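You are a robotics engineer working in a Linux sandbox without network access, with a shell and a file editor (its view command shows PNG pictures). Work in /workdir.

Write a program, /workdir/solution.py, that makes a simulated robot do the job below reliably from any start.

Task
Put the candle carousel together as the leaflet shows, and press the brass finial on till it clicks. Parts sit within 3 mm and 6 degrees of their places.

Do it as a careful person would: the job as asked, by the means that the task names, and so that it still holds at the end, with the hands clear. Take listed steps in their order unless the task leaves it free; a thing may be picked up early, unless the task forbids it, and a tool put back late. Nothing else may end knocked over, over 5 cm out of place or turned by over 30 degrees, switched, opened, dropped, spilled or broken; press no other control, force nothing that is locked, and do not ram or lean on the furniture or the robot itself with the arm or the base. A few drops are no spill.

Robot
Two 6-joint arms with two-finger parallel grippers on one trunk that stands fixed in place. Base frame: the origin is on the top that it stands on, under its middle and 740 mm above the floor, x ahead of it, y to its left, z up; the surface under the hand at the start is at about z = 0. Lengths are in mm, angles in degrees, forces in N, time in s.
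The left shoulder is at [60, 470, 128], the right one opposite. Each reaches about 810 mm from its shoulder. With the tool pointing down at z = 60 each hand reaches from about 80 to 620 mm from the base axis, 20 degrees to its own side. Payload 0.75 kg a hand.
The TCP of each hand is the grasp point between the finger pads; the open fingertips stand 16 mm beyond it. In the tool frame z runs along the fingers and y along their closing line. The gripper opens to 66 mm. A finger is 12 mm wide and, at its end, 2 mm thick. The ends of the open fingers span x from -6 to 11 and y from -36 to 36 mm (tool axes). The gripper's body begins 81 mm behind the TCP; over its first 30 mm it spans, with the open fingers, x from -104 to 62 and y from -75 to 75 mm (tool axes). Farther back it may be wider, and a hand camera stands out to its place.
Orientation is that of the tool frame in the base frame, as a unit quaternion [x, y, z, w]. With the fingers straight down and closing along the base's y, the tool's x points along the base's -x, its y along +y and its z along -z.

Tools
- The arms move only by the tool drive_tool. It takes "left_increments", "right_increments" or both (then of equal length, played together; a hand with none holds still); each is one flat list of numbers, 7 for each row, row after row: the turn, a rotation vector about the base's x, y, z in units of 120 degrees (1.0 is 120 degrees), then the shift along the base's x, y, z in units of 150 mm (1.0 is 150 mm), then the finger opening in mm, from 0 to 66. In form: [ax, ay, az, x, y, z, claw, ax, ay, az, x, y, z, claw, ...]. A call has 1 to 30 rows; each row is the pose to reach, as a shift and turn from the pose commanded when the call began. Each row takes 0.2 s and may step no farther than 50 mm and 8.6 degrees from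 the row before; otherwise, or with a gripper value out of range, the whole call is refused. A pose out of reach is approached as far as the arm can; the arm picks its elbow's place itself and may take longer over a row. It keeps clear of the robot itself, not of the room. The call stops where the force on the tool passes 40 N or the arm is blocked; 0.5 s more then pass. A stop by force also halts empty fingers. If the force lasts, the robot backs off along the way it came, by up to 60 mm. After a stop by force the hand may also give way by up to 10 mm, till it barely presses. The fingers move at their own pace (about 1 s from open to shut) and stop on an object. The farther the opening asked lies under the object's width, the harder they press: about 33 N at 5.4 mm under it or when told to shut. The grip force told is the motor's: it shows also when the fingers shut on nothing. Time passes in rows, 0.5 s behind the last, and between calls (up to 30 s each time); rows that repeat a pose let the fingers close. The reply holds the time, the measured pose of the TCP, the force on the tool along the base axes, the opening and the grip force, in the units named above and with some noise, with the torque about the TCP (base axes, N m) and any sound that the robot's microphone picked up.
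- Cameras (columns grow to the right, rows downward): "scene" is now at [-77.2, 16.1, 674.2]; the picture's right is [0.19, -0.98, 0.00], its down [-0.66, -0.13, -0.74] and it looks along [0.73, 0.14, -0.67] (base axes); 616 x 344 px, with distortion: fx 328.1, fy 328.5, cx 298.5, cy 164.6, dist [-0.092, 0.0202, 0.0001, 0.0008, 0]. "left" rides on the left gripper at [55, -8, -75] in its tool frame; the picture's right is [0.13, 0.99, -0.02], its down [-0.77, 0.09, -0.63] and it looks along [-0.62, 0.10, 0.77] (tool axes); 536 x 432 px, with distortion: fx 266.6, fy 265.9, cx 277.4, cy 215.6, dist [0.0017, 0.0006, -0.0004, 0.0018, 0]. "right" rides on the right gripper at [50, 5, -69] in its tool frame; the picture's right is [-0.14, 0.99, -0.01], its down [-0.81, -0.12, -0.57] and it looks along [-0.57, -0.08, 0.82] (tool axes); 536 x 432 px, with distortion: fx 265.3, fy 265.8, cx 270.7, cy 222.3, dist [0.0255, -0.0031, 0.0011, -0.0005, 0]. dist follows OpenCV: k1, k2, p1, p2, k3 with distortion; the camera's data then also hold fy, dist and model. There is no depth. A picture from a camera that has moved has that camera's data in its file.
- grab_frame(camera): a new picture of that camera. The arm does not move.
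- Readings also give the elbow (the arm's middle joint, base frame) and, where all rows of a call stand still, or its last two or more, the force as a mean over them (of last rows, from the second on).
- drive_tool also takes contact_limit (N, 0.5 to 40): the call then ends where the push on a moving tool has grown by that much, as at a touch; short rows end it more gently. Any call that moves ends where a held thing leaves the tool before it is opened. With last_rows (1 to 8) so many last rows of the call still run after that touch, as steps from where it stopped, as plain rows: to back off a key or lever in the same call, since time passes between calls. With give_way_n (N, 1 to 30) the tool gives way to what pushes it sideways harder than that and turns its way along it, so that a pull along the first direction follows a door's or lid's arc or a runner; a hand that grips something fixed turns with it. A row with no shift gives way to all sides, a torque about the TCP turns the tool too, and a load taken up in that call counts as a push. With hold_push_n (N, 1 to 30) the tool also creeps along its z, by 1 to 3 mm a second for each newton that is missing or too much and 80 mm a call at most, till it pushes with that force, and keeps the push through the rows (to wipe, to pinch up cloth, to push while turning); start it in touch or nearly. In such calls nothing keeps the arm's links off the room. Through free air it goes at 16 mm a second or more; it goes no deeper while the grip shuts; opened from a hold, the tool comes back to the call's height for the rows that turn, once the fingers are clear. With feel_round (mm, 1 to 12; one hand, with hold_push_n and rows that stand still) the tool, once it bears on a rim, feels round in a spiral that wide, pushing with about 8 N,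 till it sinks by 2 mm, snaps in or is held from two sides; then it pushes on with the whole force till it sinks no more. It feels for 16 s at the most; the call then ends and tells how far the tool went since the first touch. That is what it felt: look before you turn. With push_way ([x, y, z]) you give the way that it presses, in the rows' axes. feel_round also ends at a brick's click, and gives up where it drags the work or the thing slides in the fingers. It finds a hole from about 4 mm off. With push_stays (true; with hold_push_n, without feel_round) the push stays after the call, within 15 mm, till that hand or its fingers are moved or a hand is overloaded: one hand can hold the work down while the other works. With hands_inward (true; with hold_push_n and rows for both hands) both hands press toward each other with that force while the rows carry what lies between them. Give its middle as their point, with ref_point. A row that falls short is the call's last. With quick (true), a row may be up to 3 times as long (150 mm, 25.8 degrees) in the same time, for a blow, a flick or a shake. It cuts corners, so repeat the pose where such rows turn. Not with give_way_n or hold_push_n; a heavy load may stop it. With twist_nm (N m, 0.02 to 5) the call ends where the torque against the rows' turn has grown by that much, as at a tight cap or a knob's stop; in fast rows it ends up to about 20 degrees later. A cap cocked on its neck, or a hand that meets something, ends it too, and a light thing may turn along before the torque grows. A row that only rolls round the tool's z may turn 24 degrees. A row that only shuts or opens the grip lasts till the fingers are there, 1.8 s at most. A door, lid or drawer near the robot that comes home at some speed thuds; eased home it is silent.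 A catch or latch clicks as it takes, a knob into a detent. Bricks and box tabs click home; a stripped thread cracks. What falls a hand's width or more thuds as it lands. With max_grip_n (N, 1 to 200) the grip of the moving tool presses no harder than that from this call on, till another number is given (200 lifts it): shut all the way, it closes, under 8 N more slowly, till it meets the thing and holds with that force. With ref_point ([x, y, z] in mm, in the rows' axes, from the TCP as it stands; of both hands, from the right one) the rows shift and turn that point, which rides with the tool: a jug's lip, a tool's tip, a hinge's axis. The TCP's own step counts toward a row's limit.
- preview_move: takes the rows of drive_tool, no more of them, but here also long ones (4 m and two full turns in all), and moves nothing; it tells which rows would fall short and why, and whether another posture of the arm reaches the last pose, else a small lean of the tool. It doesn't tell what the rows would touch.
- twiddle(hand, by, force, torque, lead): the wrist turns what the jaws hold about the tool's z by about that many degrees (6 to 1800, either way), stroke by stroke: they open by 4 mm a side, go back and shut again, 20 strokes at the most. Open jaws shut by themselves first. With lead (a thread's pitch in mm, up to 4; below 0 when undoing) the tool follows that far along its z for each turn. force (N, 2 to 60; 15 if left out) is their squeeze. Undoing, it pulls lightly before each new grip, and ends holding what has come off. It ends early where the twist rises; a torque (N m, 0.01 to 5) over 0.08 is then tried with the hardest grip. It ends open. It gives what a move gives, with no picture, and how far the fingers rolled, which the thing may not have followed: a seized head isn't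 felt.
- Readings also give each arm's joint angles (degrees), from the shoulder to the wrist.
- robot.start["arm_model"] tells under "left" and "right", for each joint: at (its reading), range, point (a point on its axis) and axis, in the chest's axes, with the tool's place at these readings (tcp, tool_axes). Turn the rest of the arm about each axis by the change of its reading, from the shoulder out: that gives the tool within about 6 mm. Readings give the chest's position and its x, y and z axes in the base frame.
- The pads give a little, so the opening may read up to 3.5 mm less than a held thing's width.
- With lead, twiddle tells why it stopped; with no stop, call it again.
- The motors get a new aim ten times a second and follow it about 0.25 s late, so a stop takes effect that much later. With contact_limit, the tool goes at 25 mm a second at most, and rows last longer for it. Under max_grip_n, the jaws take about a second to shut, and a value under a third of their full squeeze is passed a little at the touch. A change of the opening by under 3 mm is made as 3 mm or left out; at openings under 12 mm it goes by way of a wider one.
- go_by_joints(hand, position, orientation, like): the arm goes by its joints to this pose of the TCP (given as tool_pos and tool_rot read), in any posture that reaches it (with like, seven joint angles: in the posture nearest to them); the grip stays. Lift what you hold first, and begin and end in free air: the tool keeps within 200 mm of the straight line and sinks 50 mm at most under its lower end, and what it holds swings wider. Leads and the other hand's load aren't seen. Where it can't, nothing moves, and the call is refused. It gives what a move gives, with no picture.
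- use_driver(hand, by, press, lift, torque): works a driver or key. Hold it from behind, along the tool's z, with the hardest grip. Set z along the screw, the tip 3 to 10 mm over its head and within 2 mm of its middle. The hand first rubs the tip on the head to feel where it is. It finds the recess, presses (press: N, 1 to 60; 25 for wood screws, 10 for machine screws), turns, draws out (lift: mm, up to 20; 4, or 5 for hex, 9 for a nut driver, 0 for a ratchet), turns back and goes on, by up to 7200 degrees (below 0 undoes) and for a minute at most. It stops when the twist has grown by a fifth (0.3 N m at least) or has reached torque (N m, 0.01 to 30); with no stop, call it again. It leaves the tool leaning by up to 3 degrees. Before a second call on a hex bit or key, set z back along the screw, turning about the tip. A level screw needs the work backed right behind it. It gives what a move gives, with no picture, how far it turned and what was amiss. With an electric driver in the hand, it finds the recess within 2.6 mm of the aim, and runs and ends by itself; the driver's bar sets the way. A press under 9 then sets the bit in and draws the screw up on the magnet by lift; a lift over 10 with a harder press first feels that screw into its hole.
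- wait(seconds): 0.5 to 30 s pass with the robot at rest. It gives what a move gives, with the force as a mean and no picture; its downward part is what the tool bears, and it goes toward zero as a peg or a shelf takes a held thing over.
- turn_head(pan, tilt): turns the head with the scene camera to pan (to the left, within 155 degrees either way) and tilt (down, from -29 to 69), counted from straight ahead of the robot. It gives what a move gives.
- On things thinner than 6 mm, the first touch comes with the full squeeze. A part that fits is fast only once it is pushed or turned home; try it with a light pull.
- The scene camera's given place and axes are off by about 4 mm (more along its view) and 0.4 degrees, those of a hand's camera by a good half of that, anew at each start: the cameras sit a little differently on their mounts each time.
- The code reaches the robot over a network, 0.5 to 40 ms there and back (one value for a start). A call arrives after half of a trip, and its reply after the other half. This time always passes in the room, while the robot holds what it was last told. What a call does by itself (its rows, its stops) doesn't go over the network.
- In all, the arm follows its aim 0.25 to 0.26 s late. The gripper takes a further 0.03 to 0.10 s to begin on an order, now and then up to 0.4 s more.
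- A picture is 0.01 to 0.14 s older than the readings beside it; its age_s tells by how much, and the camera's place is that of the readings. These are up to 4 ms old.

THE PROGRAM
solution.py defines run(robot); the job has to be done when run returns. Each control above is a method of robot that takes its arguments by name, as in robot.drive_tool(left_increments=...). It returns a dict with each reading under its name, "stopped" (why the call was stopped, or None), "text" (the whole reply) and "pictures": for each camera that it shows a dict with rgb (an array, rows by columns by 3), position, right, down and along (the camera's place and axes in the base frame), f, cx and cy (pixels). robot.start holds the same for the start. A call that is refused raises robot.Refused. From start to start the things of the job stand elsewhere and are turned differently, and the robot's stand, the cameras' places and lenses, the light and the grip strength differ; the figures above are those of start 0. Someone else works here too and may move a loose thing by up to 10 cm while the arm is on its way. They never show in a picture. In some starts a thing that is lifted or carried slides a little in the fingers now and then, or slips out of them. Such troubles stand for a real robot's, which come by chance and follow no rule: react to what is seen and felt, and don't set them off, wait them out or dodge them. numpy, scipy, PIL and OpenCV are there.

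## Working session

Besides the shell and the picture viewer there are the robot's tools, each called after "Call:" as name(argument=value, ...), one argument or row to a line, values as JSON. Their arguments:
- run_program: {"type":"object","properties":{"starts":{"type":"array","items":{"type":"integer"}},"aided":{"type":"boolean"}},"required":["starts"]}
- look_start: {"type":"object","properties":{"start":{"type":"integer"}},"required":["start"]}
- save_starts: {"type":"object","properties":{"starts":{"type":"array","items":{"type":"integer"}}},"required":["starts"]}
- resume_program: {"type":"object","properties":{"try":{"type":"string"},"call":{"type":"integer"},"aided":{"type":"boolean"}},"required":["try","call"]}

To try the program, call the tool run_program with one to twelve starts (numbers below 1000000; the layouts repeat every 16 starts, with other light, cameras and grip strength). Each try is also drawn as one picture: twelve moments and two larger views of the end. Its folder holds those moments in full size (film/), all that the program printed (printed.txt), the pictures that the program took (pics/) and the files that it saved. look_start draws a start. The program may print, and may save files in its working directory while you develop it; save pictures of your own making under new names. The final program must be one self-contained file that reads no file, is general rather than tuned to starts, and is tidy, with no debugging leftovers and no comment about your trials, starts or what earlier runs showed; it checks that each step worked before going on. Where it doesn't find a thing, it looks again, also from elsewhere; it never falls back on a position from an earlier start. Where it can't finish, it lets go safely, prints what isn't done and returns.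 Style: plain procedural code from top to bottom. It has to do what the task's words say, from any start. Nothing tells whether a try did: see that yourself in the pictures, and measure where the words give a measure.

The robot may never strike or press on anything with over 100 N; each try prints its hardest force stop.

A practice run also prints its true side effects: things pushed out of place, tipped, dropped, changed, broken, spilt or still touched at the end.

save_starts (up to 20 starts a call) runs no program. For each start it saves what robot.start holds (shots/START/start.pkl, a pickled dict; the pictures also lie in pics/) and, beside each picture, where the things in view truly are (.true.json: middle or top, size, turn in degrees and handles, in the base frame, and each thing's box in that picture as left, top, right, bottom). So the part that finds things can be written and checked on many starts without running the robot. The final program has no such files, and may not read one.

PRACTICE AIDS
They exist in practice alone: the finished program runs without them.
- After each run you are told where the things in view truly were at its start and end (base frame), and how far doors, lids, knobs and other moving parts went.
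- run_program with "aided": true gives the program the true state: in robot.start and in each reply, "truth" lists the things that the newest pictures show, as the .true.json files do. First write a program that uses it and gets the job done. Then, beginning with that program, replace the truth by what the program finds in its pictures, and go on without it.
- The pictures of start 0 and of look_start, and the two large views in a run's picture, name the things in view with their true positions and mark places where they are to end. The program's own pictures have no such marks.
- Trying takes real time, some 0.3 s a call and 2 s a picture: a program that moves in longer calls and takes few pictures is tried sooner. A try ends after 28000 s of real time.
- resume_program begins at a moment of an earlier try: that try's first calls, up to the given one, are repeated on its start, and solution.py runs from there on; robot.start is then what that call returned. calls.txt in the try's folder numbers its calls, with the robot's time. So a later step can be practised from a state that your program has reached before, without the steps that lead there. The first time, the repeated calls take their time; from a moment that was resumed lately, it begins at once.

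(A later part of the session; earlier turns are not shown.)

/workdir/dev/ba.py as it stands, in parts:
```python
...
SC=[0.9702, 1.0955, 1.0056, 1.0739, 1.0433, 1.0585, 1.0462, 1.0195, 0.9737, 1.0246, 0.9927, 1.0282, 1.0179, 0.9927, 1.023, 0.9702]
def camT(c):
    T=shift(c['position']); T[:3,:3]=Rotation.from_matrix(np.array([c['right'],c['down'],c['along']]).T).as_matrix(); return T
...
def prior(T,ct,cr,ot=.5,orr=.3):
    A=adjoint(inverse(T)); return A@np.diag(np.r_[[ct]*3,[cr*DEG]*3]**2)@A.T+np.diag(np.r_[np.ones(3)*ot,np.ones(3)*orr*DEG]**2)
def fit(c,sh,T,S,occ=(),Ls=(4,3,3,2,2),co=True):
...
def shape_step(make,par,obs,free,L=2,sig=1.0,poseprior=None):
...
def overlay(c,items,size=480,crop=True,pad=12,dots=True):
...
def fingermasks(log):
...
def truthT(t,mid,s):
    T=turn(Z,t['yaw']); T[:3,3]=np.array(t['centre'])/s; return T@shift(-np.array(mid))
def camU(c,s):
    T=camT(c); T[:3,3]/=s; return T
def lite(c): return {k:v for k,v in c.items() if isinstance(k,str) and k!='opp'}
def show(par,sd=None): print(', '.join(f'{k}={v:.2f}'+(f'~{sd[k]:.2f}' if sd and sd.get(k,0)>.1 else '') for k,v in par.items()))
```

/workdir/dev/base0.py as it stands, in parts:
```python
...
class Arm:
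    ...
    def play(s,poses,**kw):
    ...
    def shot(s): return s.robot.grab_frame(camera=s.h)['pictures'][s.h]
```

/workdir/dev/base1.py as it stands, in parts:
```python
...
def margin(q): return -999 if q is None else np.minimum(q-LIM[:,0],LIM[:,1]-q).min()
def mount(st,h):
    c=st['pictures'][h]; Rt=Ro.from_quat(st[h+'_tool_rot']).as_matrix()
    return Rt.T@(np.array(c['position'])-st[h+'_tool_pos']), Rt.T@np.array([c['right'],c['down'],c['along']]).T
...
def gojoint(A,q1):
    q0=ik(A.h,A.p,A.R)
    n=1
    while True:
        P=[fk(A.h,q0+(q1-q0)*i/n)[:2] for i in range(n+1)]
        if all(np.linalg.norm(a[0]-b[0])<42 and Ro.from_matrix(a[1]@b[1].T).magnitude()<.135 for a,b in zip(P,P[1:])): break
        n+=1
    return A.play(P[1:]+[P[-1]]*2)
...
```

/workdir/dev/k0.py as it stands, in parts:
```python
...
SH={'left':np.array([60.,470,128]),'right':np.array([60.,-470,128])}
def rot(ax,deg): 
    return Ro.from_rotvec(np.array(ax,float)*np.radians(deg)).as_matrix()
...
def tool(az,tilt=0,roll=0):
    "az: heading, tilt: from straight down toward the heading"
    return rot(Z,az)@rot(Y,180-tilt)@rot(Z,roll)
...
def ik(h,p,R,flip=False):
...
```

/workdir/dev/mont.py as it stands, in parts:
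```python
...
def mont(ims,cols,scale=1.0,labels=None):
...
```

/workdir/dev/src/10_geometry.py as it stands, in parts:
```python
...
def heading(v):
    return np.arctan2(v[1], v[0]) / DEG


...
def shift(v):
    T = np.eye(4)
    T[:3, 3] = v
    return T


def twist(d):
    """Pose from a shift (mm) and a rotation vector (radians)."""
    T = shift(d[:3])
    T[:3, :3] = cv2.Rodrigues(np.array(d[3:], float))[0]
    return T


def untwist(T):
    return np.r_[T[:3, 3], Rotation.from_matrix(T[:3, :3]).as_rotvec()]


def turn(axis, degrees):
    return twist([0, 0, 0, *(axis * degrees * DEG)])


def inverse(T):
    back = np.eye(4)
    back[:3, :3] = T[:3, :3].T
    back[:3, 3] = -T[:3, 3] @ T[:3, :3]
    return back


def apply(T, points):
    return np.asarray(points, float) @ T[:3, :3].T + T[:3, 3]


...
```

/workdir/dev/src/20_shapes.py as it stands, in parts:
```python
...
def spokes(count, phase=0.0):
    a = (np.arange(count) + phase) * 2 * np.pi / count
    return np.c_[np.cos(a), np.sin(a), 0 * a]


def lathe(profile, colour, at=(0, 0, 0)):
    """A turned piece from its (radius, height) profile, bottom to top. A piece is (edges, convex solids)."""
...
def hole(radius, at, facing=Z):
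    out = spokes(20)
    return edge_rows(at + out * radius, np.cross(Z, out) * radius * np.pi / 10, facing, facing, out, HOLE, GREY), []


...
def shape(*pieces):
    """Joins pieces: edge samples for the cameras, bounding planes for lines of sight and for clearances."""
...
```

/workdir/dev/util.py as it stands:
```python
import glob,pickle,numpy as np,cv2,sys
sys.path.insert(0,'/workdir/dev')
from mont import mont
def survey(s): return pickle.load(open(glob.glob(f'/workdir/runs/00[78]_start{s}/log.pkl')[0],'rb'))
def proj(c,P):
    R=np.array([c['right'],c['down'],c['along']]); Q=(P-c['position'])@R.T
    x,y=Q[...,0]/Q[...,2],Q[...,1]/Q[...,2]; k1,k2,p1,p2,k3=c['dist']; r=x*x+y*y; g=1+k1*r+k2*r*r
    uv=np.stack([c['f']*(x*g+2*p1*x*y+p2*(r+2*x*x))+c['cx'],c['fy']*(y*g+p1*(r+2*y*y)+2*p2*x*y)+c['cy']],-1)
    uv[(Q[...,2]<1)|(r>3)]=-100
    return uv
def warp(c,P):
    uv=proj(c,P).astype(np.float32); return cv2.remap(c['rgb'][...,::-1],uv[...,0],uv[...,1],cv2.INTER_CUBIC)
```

View /workdir/tmp/a.png

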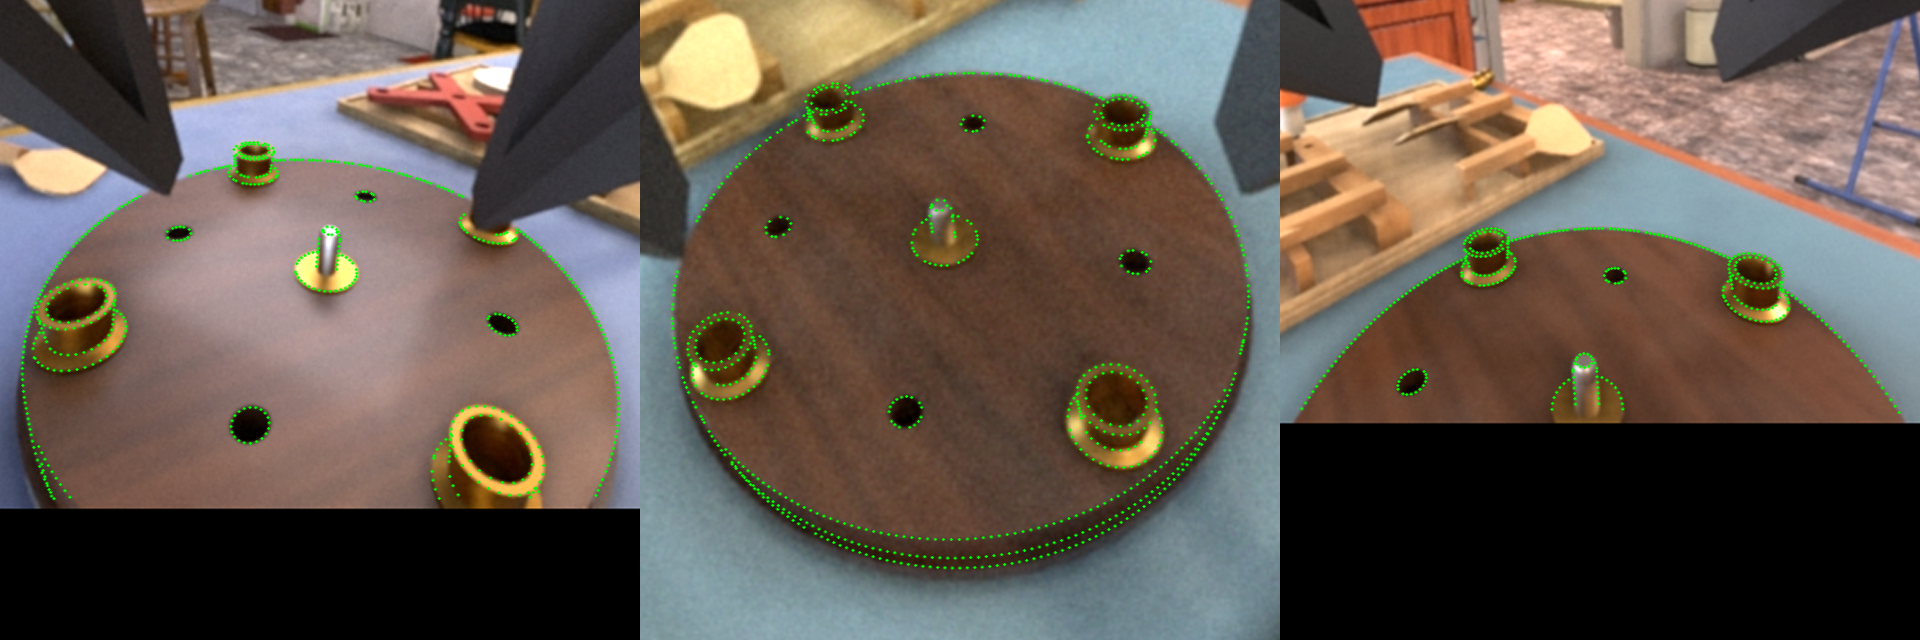

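```bash
cd /workdir
sed -i 's/^SC=\(\[.*\]\)$/SC=np.array(\1)*.9535/' dev/ba.py
cat dev/k0.py dev/base0.py dev/base1.py - > solution.py <<'E'
import pickle
def run(robot):
    L=Arm(robot,'left');R=Arm(robot,'right')
    log=[]; rng=np.random.default_rng(1)
    def rec(A,name,c=None): log.append((name,A.h,c,{k:v for k,v in A.r.items() if k not in('pictures','text','truth')},(A.p.copy(),A.R.copy())))
    def up(A): gojoint(A,ik(A.h,[330,330 if A.h=='left' else -330,280],tool(-27 if A.h=='left' else 27,10)))
    def azr(A,p): 
        d=p[:2]-SH[A.h][:2]; return np.degrees(np.arctan2(d[1],d[0])),np.hypot(*d)
    up(L);up(R)
    robot.turn_head(pan=0,tilt=50)
    log.append(('scene','scene',robot.grab_frame(camera='scene')['pictures']['scene'],{}))
    B=np.array(robot.start['truth'][0]['centre'])
    for A in (L,R):
        a,r=azr(A,B); t,M=mount(robot.start,A.h)
        gojoint(A,ik(A.h,SH[A.h]*[1,1,0]+rot(Z,a)@[r-130,0,220],tool(a,20)))
        n=0
        while n<22:
            az=a+rng.uniform(-50,50); el=rng.uniform(15,70); d=rng.uniform(130,280)
            C=tool(az+rng.uniform(-8,8),90-el+rng.uniform(5,15),-90+rng.uniform(-70,70))
            C=C@rot(Z,180) if (C[:,1][2]<0) else C
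            pos=B-d*tool(az,90-el)[:,2]; Rt=Ro.from_matrix(C@M.T).as_matrix(); p=pos-Rt@t; q=ik(A.h,p,Rt)
            P=np.array([p+Rt@v for v in ([0,36,16],[0,-36,16],[-104,30,-81],[-104,-30,-81],[62,75,-81],[62,-75,-81],[62,75,-130],[62,-75,-130],[30,0,-200])])
            if margin(q)<12 or q[5]<25 or P[:,2].min()<70 or (A is R and (P[P[:,1]<B[1]-100][:,2]<160).any()) or P[:,0].min()<B[0]-190: continue
            gojoint(A,q); rec(A,'cal',A.shot()); n+=1
        Rt=tool(a,35); p=SH[A.h]*[1,1,0]+rot(Z,a)@[r-30,0,130]
        gojoint(A,ik(A.h,p,Rt)); rec(A,'step',A.shot())
        for ax in (rot(Z,a)@X,rot(Z,a)@Y,Z):
            for i,k in enumerate([1,2,3,4,5,6,7,8,9,10,8,6,4,2,0,-2,-4,-6,-8,-10,0]):
                A.play([(p+ax*k,Rt)]*2); rec(A,'step',A.shot() if i in(9,19) else None)
        for g in (50,30,15,0,66):
            A.claw=g; A.play([(p,Rt)]); rec(A,'gap',A.shot() if g!=66 else None)
        up(A)
    # each gripper as the other camera sees it
    a,r=azr(L,B); p=B*[1,1,0]+[-40,40,110]
    gojoint(R,ik('right',p+[-75,-165,85],tool(60,50)))
    for roll in (0,45,90,135,-45,-90,-135):
        gojoint(L,ik('left',p,tool(-30,0,roll))); R.r=L.r; rec(R,'grip',R.shot())
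    pickle.dump(dict(start=robot.start,log=log),open('log.pkl','wb'))
E
```

```text
(no output)
```

Call:
run_program(
  starts=[0,14,15],
  aided=true,
)

```text
start 0: the program ran to its end; ended at 289 s after 271 calls; force stops 0; side effects: none; picture: runs/009_start0/film.png
truly, at the start (base frame, mm): carousel base middle [446.0, 33.0, 20.0], turned 76.0 degrees; turned pillar middle [379.0, -348.0, 68.0], turned 94.0 degrees; little candle middle [439.0, -344.0, 40.0], turned 94.0 degrees; turned pillar middle [375.0, -293.0, 68.0], turned 94.0 degrees; little candle middle [435.0, -288.0, 40.0], turned 94.0 degrees; turned pillar middle [371.0, -237.0, 68.0], turned 94.0 degrees; little candle middle [431.0, -233.0, 40.0], turned 94.0 degrees; turned pillar middle [367.0, -182.0, 68.0], turned 94.0 degrees; little candle middle [427.0, -177.0, 40.0], turned -101.0 degrees; spindle turntable middle [553.0, -315.0, 77.0], turned 94.0 degrees; top cross middle [544.0, -195.0, 20.0], turned 94.0 degrees; little fir tree middle [462.0, 463.0, 32.0], turned 28.0 degrees; toadstool middle [418.0, 491.0, 24.0], turned 0.0 degrees; vane hub middle [637.0, 465.0, 7.0], turned -41.0 degrees; carousel vane middle [444.0, 209.0, 26.0], turned 177.0 degrees; carousel vane middle [447.0, 266.0, 26.0], turned 177.0 degrees
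truly, at the end (base frame, mm): carousel base middle [446.0, 33.0, 20.0], turned 76.0 degrees; turned pillar middle [379.0, -348.0, 68.0], turned 94.0 degrees; little candle middle [439.0, -344.0, 40.0], turned 94.0 degrees; turned pillar middle [375.0, -293.0, 68.0], turned 94.0 degrees; little candle middle [435.0, -288.0, 40.0], turned 94.0 degrees; turned pillar middle [371.0, -237.0, 68.0], turned 94.0 degrees; little candle middle [431.0, -233.0, 40.0], turned 94.0 degrees; turned pillar middle [367.0, -182.0, 68.0], turned 94.0 degrees; little candle middle [427.0, -177.0, 40.0], turned -101.0 degrees; spindle turntable middle [553.0, -315.0, 77.0], turned 94.0 degrees; top cross middle [544.0, -195.0, 20.0], turned 94.0 degrees; toadstool middle [418.0, 491.0, 24.0], turned 0.0 degrees; vane hub middle [637.0, 465.0, 7.0], turned -41.0 degrees; carousel vane middle [444.0, 209.0, 26.0], turned 177.0 degrees; carousel vane middle [447.0, 266.0, 26.0], turned 177.0 degrees; carousel vane middle [450.0, 324.0, 26.0], turned 177.0 degrees
left t 57.2 cmd [417.9  77.1  99.3] err [ -2.5   1.4 -18.7] [ 1.2  1.6 -0.2] F [7.53, -6.53, -0.29] gap 66.0 None ['the left upper arm leant on something, up to 9 N']

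start 14: the program ran to its end; ended at 293 s after 271 calls; force stops 0; side effects: none; picture: runs/009_start14/film.png
truly, at the start (base frame, mm): carousel base middle [429.0, 7.0, 16.0], turned 95.0 degrees; turned pillar middle [422.0, -358.0, 66.0], turned 94.0 degrees; little candle middle [485.0, -354.0, 37.0], turned 94.0 degrees; turned pillar middle [418.0, -300.0, 66.0], turned 94.0 degrees; little candle middle [481.0, -296.0, 37.0], turned 94.0 degrees; turned pillar middle [414.0, -241.0, 66.0], turned 94.0 degrees; little candle middle [477.0, -237.0, 37.0], turned 94.0 degrees; turned pillar middle [410.0, -183.0, 66.0], turned -15.0 degrees; little candle middle [451.0, -183.0, 37.0], turned -152.0 degrees; spindle turntable middle [605.0, -325.0, 76.0], turned 94.0 degrees; top cross middle [597.0, -198.0, 16.0], turned 94.0 degrees; toadstool middle [392.0, 372.0, 18.0], turned -75.0 degrees; vane hub middle [319.0, 457.0, 2.0], turned -171.0 degrees; carousel vane middle [428.0, 192.0, 22.0], turned -172.0 degrees; carousel vane middle [420.0, 252.0, 22.0], turned -172.0 degrees; carousel vane middle [411.0, 312.0, 22.0], turned -172.0 degrees
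truly, at the end (base frame, mm): carousel base middle [429.0, 7.0, 16.0], turned 95.0 degrees; turned pillar middle [422.0, -358.0, 66.0], turned 94.0 degrees; turned pillar middle [418.0, -300.0, 66.0], turned 94.0 degrees; turned pillar middle [414.0, -241.0, 66.0], turned 94.0 degrees; little candle middle [477.0, -237.0, 37.0], turned 94.0 degrees; turned pillar middle [410.0, -183.0, 66.0], turned -15.0 degrees; little candle middle [451.0, -183.0, 37.0], turned -152.0 degrees; spindle turntable middle [605.0, -325.0, 76.0], turned 94.0 degrees; top cross middle [597.0, -198.0, 16.0], turned 94.0 degrees; little fir tree middle [563.0, 472.0, 28.0], turned 18.0 degrees; toadstool middle [392.0, 372.0, 18.0], turned -75.0 degrees; vane hub middle [319.0, 457.0, 2.0], turned -171.0 degrees; carousel vane middle [428.0, 192.0, 22.0], turned -172.0 degrees; carousel vane middle [420.0, 252.0, 22.0], turned -172.0 degrees; carousel vane middle [411.0, 312.0, 22.0], turned -172.0 degrees; carousel vane middle [640.0, 135.0, 1.0], turned -97.0 degrees
right t 184.6 cmd [403.1 -12.5 108.6] err [-2.1 -1.9  8.8] [0.8 0.6 0.7] F [-8.01, -12.88, -2.5] gap 66.0 None ['the right forearm leant on something, up to 10 N']
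right t 187.6 cmd [434.8 -68.1 199.7] err [  0.1   0.4 -14.9] [-2.7  2.9  0. ] F [7.6, 8.6, 2.48] gap 66.0 None ['the right forearm leant on something, up to 12 N']

start 15: the program ran to its end; ended at 288 s after 271 calls; force stops 0; side effects: none; picture: runs/009_start15/film.png
truly, at the start (base frame, mm): carousel base middle [462.0, -2.0, 16.0], turned 106.0 degrees; turned pillar middle [346.0, -344.0, 64.0], turned 86.0 degrees; little candle middle [406.0, -349.0, 36.0], turned 86.0 degrees; turned pillar middle [350.0, -289.0, 64.0], turned 86.0 degrees; little candle middle [410.0, -293.0, 36.0], turned 86.0 degrees; turned pillar middle [354.0, -234.0, 64.0], turned 86.0 degrees; little candle middle [414.0, -238.0, 36.0], turned 86.0 degrees; turned pillar middle [358.0, -178.0, 64.0], turned -28.0 degrees; little candle middle [400.0, -185.0, 36.0], turned -45.0 degrees; spindle turntable middle [523.0, -337.0, 73.0], turned 86.0 degrees; top cross middle [532.0, -217.0, 16.0], turned 86.0 degrees; little fir tree middle [440.0, 455.0, 28.0], turned 107.0 degrees; toadstool middle [383.0, 467.0, 20.0], turned 73.0 degrees; vane hub middle [511.0, 470.0, 3.0], turned -85.0 degrees; carousel vane middle [453.0, 205.0, 22.0], turned -179.0 degrees; carousel vane middle [452.0, 262.0, 22.0], turned -179.0 degrees
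truly, at the end (base frame, mm): carousel base middle [462.0, -2.0, 16.0], turned 106.0 degrees; turned pillar middle [346.0, -344.0, 64.0], turned 86.0 degrees; little candle middle [406.0, -349.0, 36.0], turned 86.0 degrees; turned pillar middle [350.0, -289.0, 64.0], turned 86.0 degrees; little candle middle [410.0, -293.0, 36.0], turned 86.0 degrees; turned pillar middle [354.0, -234.0, 64.0], turned 86.0 degrees; little candle middle [414.0, -238.0, 36.0], turned 86.0 degrees; turned pillar middle [358.0, -178.0, 64.0], turned -28.0 degrees; little candle middle [400.0, -185.0, 36.0], turned -45.0 degrees; spindle turntable middle [523.0, -337.0, 73.0], turned 86.0 degrees; top cross middle [532.0, -217.0, 16.0], turned 86.0 degrees; little fir tree middle [440.0, 455.0, 28.0], turned 107.0 degrees; toadstool middle [383.0, 467.0, 20.0], turned 73.0 degrees; vane hub middle [511.0, 470.0, 3.0], turned -85.0 degrees; carousel vane middle [453.0, 205.0, 22.0], turned -179.0 degrees; carousel vane middle [452.0, 262.0, 22.0], turned -179.0 degrees
, 2.7] gap 66.0 None ['hardest press of base, trunk or arm so far: 35 N']
right t 257.1 cmd [442.5 -24.8 130. ] err [-2.1 -2.7 -2.6] [0.1 1.1 0.4] F [-3.5, -3.8, -2.0] gap 66.0 None ['hardest press of base, trunk or arm so far: 35 N']
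right t 258.1 cmd [442.5 -24.8 130. ] err [-1.7 -3.  -2.6] [0.  1.1 0.3] F [-2.92, -4.14, -1.29] gap 50.0 None ['hardest press of base, trunk or arm so far: 35 N']
right t 259.2 cmd [442.5 -24.8 130. ] err [-1.5 -2.5 -1.6] [0.1 0.9 0.3] F [-3.53, -4.67, -1.26] gap 30.0 None ['hardest press of base, trunk or arm so far: 35 N']
right t 260.2 cmd [442.5 -24.8 130. ] err [-3.2 -1.7 -0.9] [0.  1.3 0.7] F [-4.38, -4.34, -1.18] gap 15.0 None ['hardest press of base, trunk or arm so far: 35 N']
right t 261.1 cmd [442.5 -24.8 130. ] err [-3.2 -1.7 -1. ] [0.  1.3 0.7] F [-3.01, -3.11, -0.63] gap 0.0 None ['hardest press of base, trunk or arm so far: 35 N']
right t 262.7 cmd [442.5 -24.8 130. ] err [-3.2 -1.7 -1. ] [0.  1.3 0.7] F [-2.16, -2.29, -0.77] gap 66.0 None ['hardest press of base, trunk or arm so far: 35 N']
right t 265.4 cmd [ 330. -330.  280.] err [2.5 4.2 3.7] [0.7 1.  0.1] F [4.06, 2.76, 2.16] gap 66.0 None ['hardest press of base, trunk or arm so far: 35 N']
right t 268.3 cmd [ 347. -127.  195.] err [-0.7 -0.8  9.8] [0.8 0.3 0.6] F [0.46, -0.19, 2.45] gap 66.0 None ['hardest press of base, trunk or arm so far: 35 N']
left t 271.3 cmd [422.  38. 110.] err [1.4 2.1 0.8] [-0.2  0.4  0.3] F [-8.1, 9.81, -3.02] gap 66.0 None ['hardest press of base, trunk or arm so far: 35 N']
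left t 273.4 cmd [422.  38. 110.] err [ 0.3  1.4 -2.1] [0.  1.  0.4] F [-2.46, 2.8, -0.37] gap 66.0 None ['hardest press of base, trunk or arm so far: 35 N']
left t 275.6 cmd [422.  38. 110.] err [-0.9  1.9 -1.6] [0.6 1.7 0.2] F [-4.35, 5.14, -0.78] gap 66.0 None ['hardest press of base, trunk or arm so far: 35 N']
left t 277.7 cmd [422.  38. 110.] err [-1.  -0.2 -1.4] [1.3 1.3 0.2] F [-4.49, 5.48, -0.74] gap 66.0 None ['hardest press of base, trunk or arm so far: 35 N']
left t 283.5 cmd [422.  38. 110.] err [ -2.    1.3 -23.5] [ 1.7  1.  -0.3] F [8.52, -10.14, 0.76] gap 66.0 None ['hardest press of base, trunk or arm so far: 35 N']
left t 285.6 cmd [422.  38. 110.] err [ -2.5   2.7 -16.9] [ 2.2  0.7 -0.2] F [-2.84, 4.04, -2.92] gap 66.0 None ['hardest press of base, trunk or arm so far: 35 N']
left t 287.8 cmd [422.  38. 110.] err [-1.5  1.5 -2.3] [ 1.8  0.2 -0. ] F [-3.88, 5.53, -0.93] gap 66.0 None ['hardest press of base, trunk or arm so far: 35 N']
```

```bash
cd /workdir; grep -h "leant" runs/009_start15/printed.txt | cut -c1-220 | head -4; cat > dev/m_base.py <<'E'
from ba import *
def mk(p):
    g=Record(**p); H=g.H
    P=[lathe([(105,0),(105,g.z0),(g.R1,g.z1),(g.Rt,g.z2),(g.Rt,H)],WALNUT),lathe([(g.wr,H),(g.wr,H+g.wh)],BRASS),lathe([(g.pr,H+g.wh),(g.pr,g.pz),(g.pr2,g.top)],GREY)]
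    for d in spokes(4): P+=[lathe([(g.fr,H),(g.fr,H+g.fh),(g.cr,H+g.fh2),(g.cr2,H+g.ch)],BRASS,d*g.cR),hole(g.ci,d*g.cR+Z*(H+g.ch))]
    for d in spokes(4,.5): P+=[hole(g.hr,d*g.hR+Z*H)]
    return shape(*P)
par=dict(Rt=104,H=23.1,z0=6.1,R1=100.1,z1=10.2,z2=14.1,wr=12.2,wh=2.1,pr=4.05,pz=41.3,pr2=2.7,top=44,fr=13.2,fh=2.1,fh2=4.2,cr=9.4,cr2=10.8,ch=15.6,cR=88,ci=8.25,hr=5.2,hR=68)
if __name__=='__main__':
    sh=mk(par); obs=[]
    for s in (0,14,15):
        d=pickle.load(open(f'/workdir/runs/009_start{s}/log.pkl','rb')); fingermasks([e for e in d['log'] if e[2]])
        for i,e in enumerate(d['log']):
            if e[0] not in('cal','step') or not e[2]: continue
            c=e[2]; T0=inverse(camU(c,SC[s]))@truthT(d['start']['truth'][0],(0,0,22),SC[s]); S=prior(T0,6,2.5)
            T,q,n=fit(c,sh,T0,S)
            if q>.4: obs.append(dict(c=lite(c),T=T,T0=T0,S=S,s=s,i=i,r=e[3],h=e[1],name=e[0],cmd=e[4]))
            c.clear()
    print(len(obs))
    pickle.dump((par,obs),open('/workdir/tmp/base.pkl','wb'))
    el=lambda o:(lambda e:e[2]/norm(e[:2])+norm(e)/600)(inverse(o['T'])[:3,3])
    ims=[]
    for o in sorted(obs,key=el)[:3]: ims.append(overlay(o['c'],[(sh,o['T'],())],640,dots=False)[100:540])
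    d=pickle.load(open(f'/workdir/runs/009_start0/log.pkl','rb'))
    g=[np.clip(e[2]['rgb'][::-1,::-1,::-1]*1.5,0,255).astype(np.uint8) for e in d['log'] if e[0]=='grip']
    cv2.imwrite('/workdir/tmp/a.png',mont(ims+[cv2.resize(x[:368],(640,440)) for x in g[:6]],3))
    st=[e for e in d['log'] if e[0]=='step' and e[1]=='left']; p0=st[0][4][0]; a=heading(st[1][4][0]-p0); M=turn(Z,a)[:3,:3]
    for k in range(3): print([(round(float((e[4][0]-p0)@M[:,k])),round(float((e[3]['left_tool_pos']-p0)@M[:,k]),1)) for e in st[k*21:k*21+22]])
E
cd dev; time python3 m_base.py
```

```text
left t 49.5 cmd [437.   16.4 110.1] err [ 7.1  9.8 22.1] [-2.1  0.6  0.6] F [-10.33, 22.43, -0.73] gap 66.0 None ['the left upper arm leant on something, up to 35 N', 'hardest press of base, trunk or arm so far: 35 N']
left t 53.1 cmd [437.1  43.7 105.1] err [ -3.2   1.1 -20.6] [ 1.3  1.7 -0.5] F [7.09, -6.57, -0.35] gap 66.0 None ['the left upper arm leant on something, up to 35 N', 'hardest press of base, trunk or arm so far: 35 N']
174
[(0, -4.5), (1, -3.6), (2, -3.5), (3, -1.6), (4, -0.0), (5, 0.4), (6, 1.3), (7, 2.0), (8, 2.8), (9, 4.0), (10, 5.0), (8, 4.9), (6, 4.8), (4, 1.6), (2, 0.2), (0, -1.1), (-2, -4.0), (-4, -5.5), (-6, -7.4), (-8, -10.1), (-10, -11.5), (0, -4.3)]
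[(0, 0.7), (1, 0.7), (2, 1.1), (3, 1.8), (4, 2.8), (5, 3.7), (6, 4.7), (7, 5.7), (8, 7.4), (9, 7.7), (10, 9.2), (8, 9.3), (6, 8.1), (4, 5.7), (2, 4.3), (0, 1.6), (-2, -0.0), (-4, -2.0), (-6, -3.8), (-8, -5.9), (-10, -8.3), (0, -0.2)]
[(0, -6.6), (1, -6.6), (2, -7.0), (3, -7.0), (4, -6.4), (5, -6.4), (6, -6.0), (7, -6.3), (8, -5.9), (9, -4.1), (10, -3.2), (8, -3.2), (6, -3.0), (4, -2.4), (2, -1.6), (0, -2.3), (-2, -1.8), (-4, -3.5), (-6, -3.3), (-8, -4.5), (-10, -6.7), (0, -8.9)]
real	0m29.646s
user	0m29.836s
sys	0m1.001s
```

View /workdir/tmp/a.png

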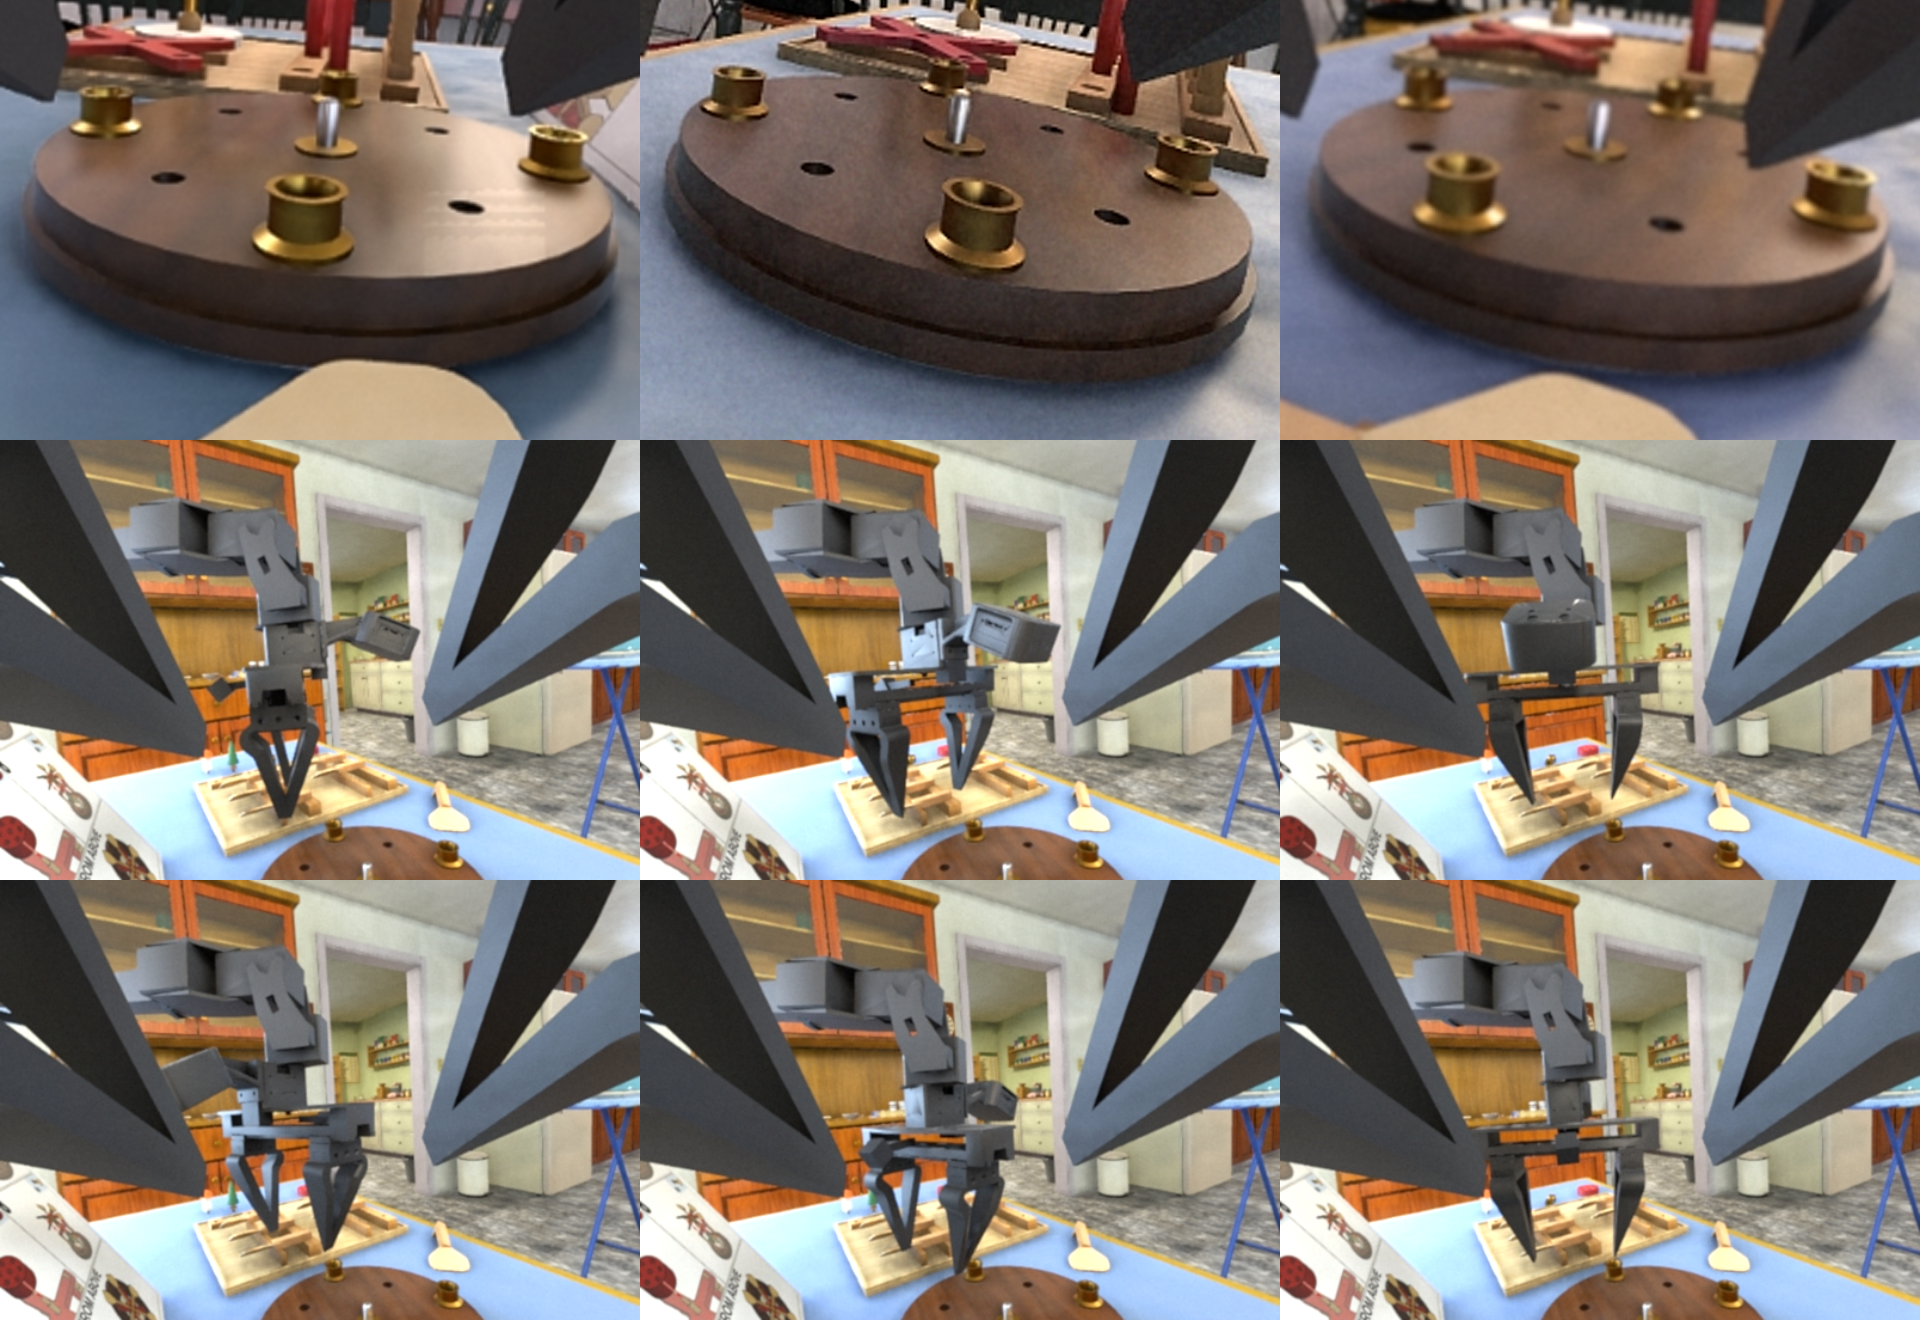

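```bash
cd /workdir/dev; cat > m_base2.py <<'E'
from ba import *
def mk(p):
    g=Record(**p); H=g.H
    P=[lathe([(g.R0,0),(g.R0,g.z0),(g.Rt,g.z1),(g.Rt,H)],WALNUT),lathe([(g.wr,H),(g.wr,H+g.wh)],BRASS),lathe([(g.pr,H+g.wh),(g.pr,g.pz),(g.pr2,g.top)],GREY)]
    for d in spokes(4): P+=[lathe([(g.fr,H),(g.fr,H+g.fh),(g.cr,H+g.fh2),(g.cr,H+g.ch-2.1),(g.cr2,H+g.ch)],BRASS,d*g.cR),hole(g.ci,d*g.cR+Z*(H+g.ch))]
    for d in spokes(4,.5): P+=[hole(g.hr,d*g.hR+Z*H)]
    return shape(*P)
if __name__=='__main__':
    par,obs=pickle.load(open('/workdir/tmp/base.pkl','rb'))
    del par['R1'],par['z2']; par.update(R0=107,z0=7.1,z1=10.1,cr=10)
    cal=[o for o in obs if o['name']=='cal'][::2]
    for L in (4,3,3,2,2,2,2):
        r,sd=shape_step(mk,par,cal,[k for k in par if k!='Rt'],L); print(round(r,3),end=' ')
    show(par,sd); k=105/par['R0']; par={a:b*k for a,b in par.items()}; show(par); sh=mk(par)
    for o in obs:
        o['T'][:3,3]*=k; o['T'],q,n=fit(o['c'],sh,o['T'],o['S'],co=False); o['c']=lite(o['c']); o['q']=q
    pickle.dump((par,obs),open('/workdir/tmp/base2.pkl','wb'))
E
python3 m_base2.py
cat > cal.py <<'E'
from ba import *
import kin
from scipy.optimize import least_squares
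np.set_printoptions(precision=2,suppress=True,linewidth=160)
par,obs=pickle.load(open('/workdir/tmp/base2.pkl','rb'))
def chain(h,q):
    s=1 if h=='right' else -1; F=[shift(kin.SH[h])@turn(Z,s*q[0])]
    F.append(F[-1]@turn(Y,q[1])); F.append(F[-1]@shift([59.55,0,300])@turn(Y,q[2])); F.append(F[-1]@shift([0,0,300])@turn(Z,s*q[3])); F.append(F[-1]@turn(Y,q[4])); F.append(F[-1]@turn(Z,s*q[5])); F.append(F[-1]@shift([0,0,199.8]))
    return F
def grav(h,q):
    F=chain(h,q); s=1 if h=='right' else -1
    ms=[(1,.8,apply(F[1],[20,0,230])),(2,.5,apply(F[2],[0,0,130])),(3,.4,apply(F[3],[0,0,-50])),(4,.12,apply(F[4],[0,0,50])),(5,.6,apply(F[5],[-10,0,95]))]
    ax=[Z*s,Y,Y,Z*s,Y,Z*s]
    return np.array([sum((F[j][:3,:3]@ax[j])@np.cross(p-F[j][:3,3],-Z*m*9.81e-3) for k,m,p in ms if k>=j) for j in range(6)])
if __name__=='__main__':
  for s in (0,14,15):
    for h in ('left','right'):
        O=[o for o in obs if o['s']==s and o['h']==h and o['q']>.45]
        for o in O:
            r=o['r']; o['qq']=np.delete(r[h+'_joint angles'],2); o['g']=grav(h,o['qq'])
            Tt=shift(r[h+'_tool_pos']); Tt[:3,:3]=Rotation.from_quat(r[h+'_tool_rot']).as_matrix(); o['Tt']=Tt
        M=twist(np.mean([untwist(inverse(o['Tt'])@camT(o['c'])) for o in O],0))
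        for o in O:
            Tt=camT(o['c'])@inverse(M); o['qq']=np.delete(kin.ik(h,Tt[:3,3],Tt[:3,:3]),2); o['lag']=np.delete(kin.ik(h,*o['cmd']),2)-o['qq']
        B0=camU(O[0]['c'],SC[s])@O[0]['T0']; B0[:3,3]*=SC[s]
        for mode in (0,1,2,3):
            def res(x,raw=False):
                out=[]
                for o in O:
                    dq=x[:6]+(mode>0)*x[6:12]*o['g']+(mode>1)*x[12:18]*np.tanh(o['g']/.05)+(mode>2)*x[18:24]*o['lag']
                    T=o['T'].copy(); T[:3,3]*=SC[s]*(1+x[36]/100)
                    Mm=M@twist(x[24:30]*[1,1,1,DEG,DEG,DEG])
                    e=untwist(inverse(chain(h,o['qq']+dq)[-1])@B0@twist(x[30:36]*[1,1,1,DEG,DEG,DEG])@inverse(T)@inverse(Mm)); out.append(e*[1,1,1,1/DEG,1/DEG,1/DEG])
                if raw: return np.array(out)
                return np.r_[(np.array(out)/[.5,.5,.5,.2,.2,.2]).ravel(),x/np.r_[[3]*6,[2]*6,[1]*6,[1]*6,[2.5]*3,[.3]*3,.4,.4,.4,.01,.01,.4,.2]]
            x=least_squares(res,np.zeros(37),loss='soft_l1',max_nfev=12).x
            print(s,h,mode,len(O),np.median(abs(res(x,1)),0)*1.5)
            if mode==3: print('   off',x[:6],'comp',x[6:12],'\n   back',x[12:18],'lag',x[18:24],'\n   mount',x[24:30],x[30:])
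E
python3 cal.py
```

```text
0.553 0.4 0.368 0.308 0.305 0.304 0.304 Rt=104.00, H=21.36, z0=8.30, z1=8.66, wr=12.22, wh=2.36, pr=3.99, pz=35.81~0.58, pr2=2.94, top=42.01, fr=13.26, fh=2.33, fh2=4.53, cr=9.59, cr2=10.77, ch=15.59, cR=87.86, ci=8.30, hr=5.21, hR=67.91, R0=106.97
Rt=102.09, H=20.97, z0=8.14, z1=8.50, wr=11.99, wh=2.32, pr=3.92, pz=35.15, pr2=2.89, top=41.24, fr=13.02, fh=2.29, fh2=4.44, cr=9.41, cr2=10.57, ch=15.31, cR=86.24, ci=8.15, hr=5.11, hR=66.66, R0=105.00
0 left 0 29 [0.51 0.58 0.38 0.13 0.1  0.14]
0 left 1 29 [0.4  0.42 0.23 0.16 0.13 0.12]
0 left 2 29 [0.39 0.53 0.22 0.14 0.1  0.07]
0 left 3 29 [0.38 0.64 0.33 0.16 0.13 0.09]
   off [-0.35 -0.23  0.02  1.62 -1.58 -0.19] comp [ 0.    0.02  0.24  0.21  0.1  -0.02] 
   back [-0.   -0.23  0.02 -0.07 -0.07 -0.27] lag [-0.01  0.01  0.03  0.09  0.13  0.18] 
   mount [-0.59 -0.75 -0.79 -0.32 -0.51  0.42] [-0.32 -0.51  0.29 -0.01 -0.01 -0.49 -1.06]
0 right 0 29 [0.16 0.2  0.18 0.04 0.02 0.04]
0 right 1 29 [0.69 0.77 0.66 0.24 0.14 0.4 ]
0 right 2 29 [0.58 0.44 0.45 0.17 0.08 0.17]
0 right 3 29 [0.57 0.46 0.42 0.24 0.15 1.36]
   off [ 0.12  0.13 -0.05 -0.19 -0.04 -1.04] comp [ 0.    0.05 -0.1  -0.05 -0.07 -0.01] 
   back [ 0.    0.13 -0.05 -0.1  -0.02 -0.17] lag [-0.05 -0.01 -0.03 -0.15 -0.18 -0.23] 
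   mount [ 0.37 -0.09  0.15  0.19  0.67 -1.11] [ 0.01  0.03  0.07  0.01  0.   -0.49  0.13]
14 left 0 29 [0.18 0.21 0.3  0.05 0.05 0.05]
14 left 1 29 [0.97 0.82 0.41 0.14 0.19 0.04]
14 left 2 29 [0.76 0.97 0.54 0.25 0.15 0.19]
14 left 3 29 [0.72 0.89 0.37 0.13 0.09 0.07]
   off [-0.08  0.62 -0.19 -0.98  1.94 -1.54] comp [ 0.   -0.09 -0.02  0.04  0.39 -0.01] 
   back [ 0.    0.61 -0.19  0.01  0.   -0.12] lag [-0.21  0.01  0.02  0.22  0.18  0.19] 
   mount [-0.26 -1.05 -0.52 -0.06 -1.19  1.06] [ 0.17  0.18  0.03 -0.   -0.06  0.65 -0.54]
14 right 0 29 [0.61 0.62 0.25 0.1  0.08 0.2 ]
14 right 1 29 [0.68 1.26 0.7  0.38 0.49 0.54]
14 right 2 29 [0.91 1.51 1.25 0.35 0.4  0.6 ]
14 right 3 29 [0.74 0.55 0.47 0.15 0.28 0.08]
   off [-1.58 -0.38  0.09  3.73  0.23  0.62] comp [ 0.    0.01  0.22  0.13 -0.05 -0.02] 
   back [-0.   -0.37  0.09  0.07  0.13 -0.31] lag [-0.06  0.01  0.02 -0.06  0.11  0.13] 
   mount [ 0.57 -0.72 -0.77  0.11  0.51  0.37] [ 0.45 -0.18  0.08  0.27 -0.16 -0.42 -1.15]
15 left 0 29 [0.5  0.48 0.31 0.12 0.11 0.08]
15 left 1 29 [0.51 0.35 0.33 0.12 0.07 0.12]
15 left 2 29 [0.48 0.4  0.33 0.14 0.11 0.11]
15 left 3 29 [0.15 0.11 0.16 0.07 0.06 0.03]
   off [-1.21  0.14 -0.14  3.47  0.09  0.75] comp [-0.   -0.01  0.03  0.   -0.1  -0.07] 
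   back [-0.    0.02 -0.02 -0.01  0.01 -0.11] lag [0.   0.01 0.01 0.09 0.05 0.1 ] 
   mount [-2.33 -0.32  1.41 -0.43  0.02  0.08] [-1.96 -0.2   1.    0.   -0.01 -0.28  0.02]
15 right 0 29 [0.34 0.29 0.33 0.07 0.07 0.08]
15 right 1 29 [0.31 0.23 0.21 0.07 0.13 0.04]
15 right 2 29 [0.34 0.34 0.26 0.1  0.14 0.05]
15 right 3 29 [0.34 0.32 0.13 0.12 0.15 0.09]
   off [-0.42 -0.28  0.19  1.69 -0.09 -0.37] comp [ 0.    0.04 -0.04  0.24 -0.76 -0.03] 
   back [-0.   -0.24  0.17 -0.02 -0.21 -0.51] lag [ 0.12 -0.01  0.    0.09  0.03  0.03] 
   mount [ 1.4  -2.8  -0.25 -0.26  0.54 -0.7 ] [ 1.08 -1.59  0.88  0.04  0.12 -0.63  0.1 ]
```

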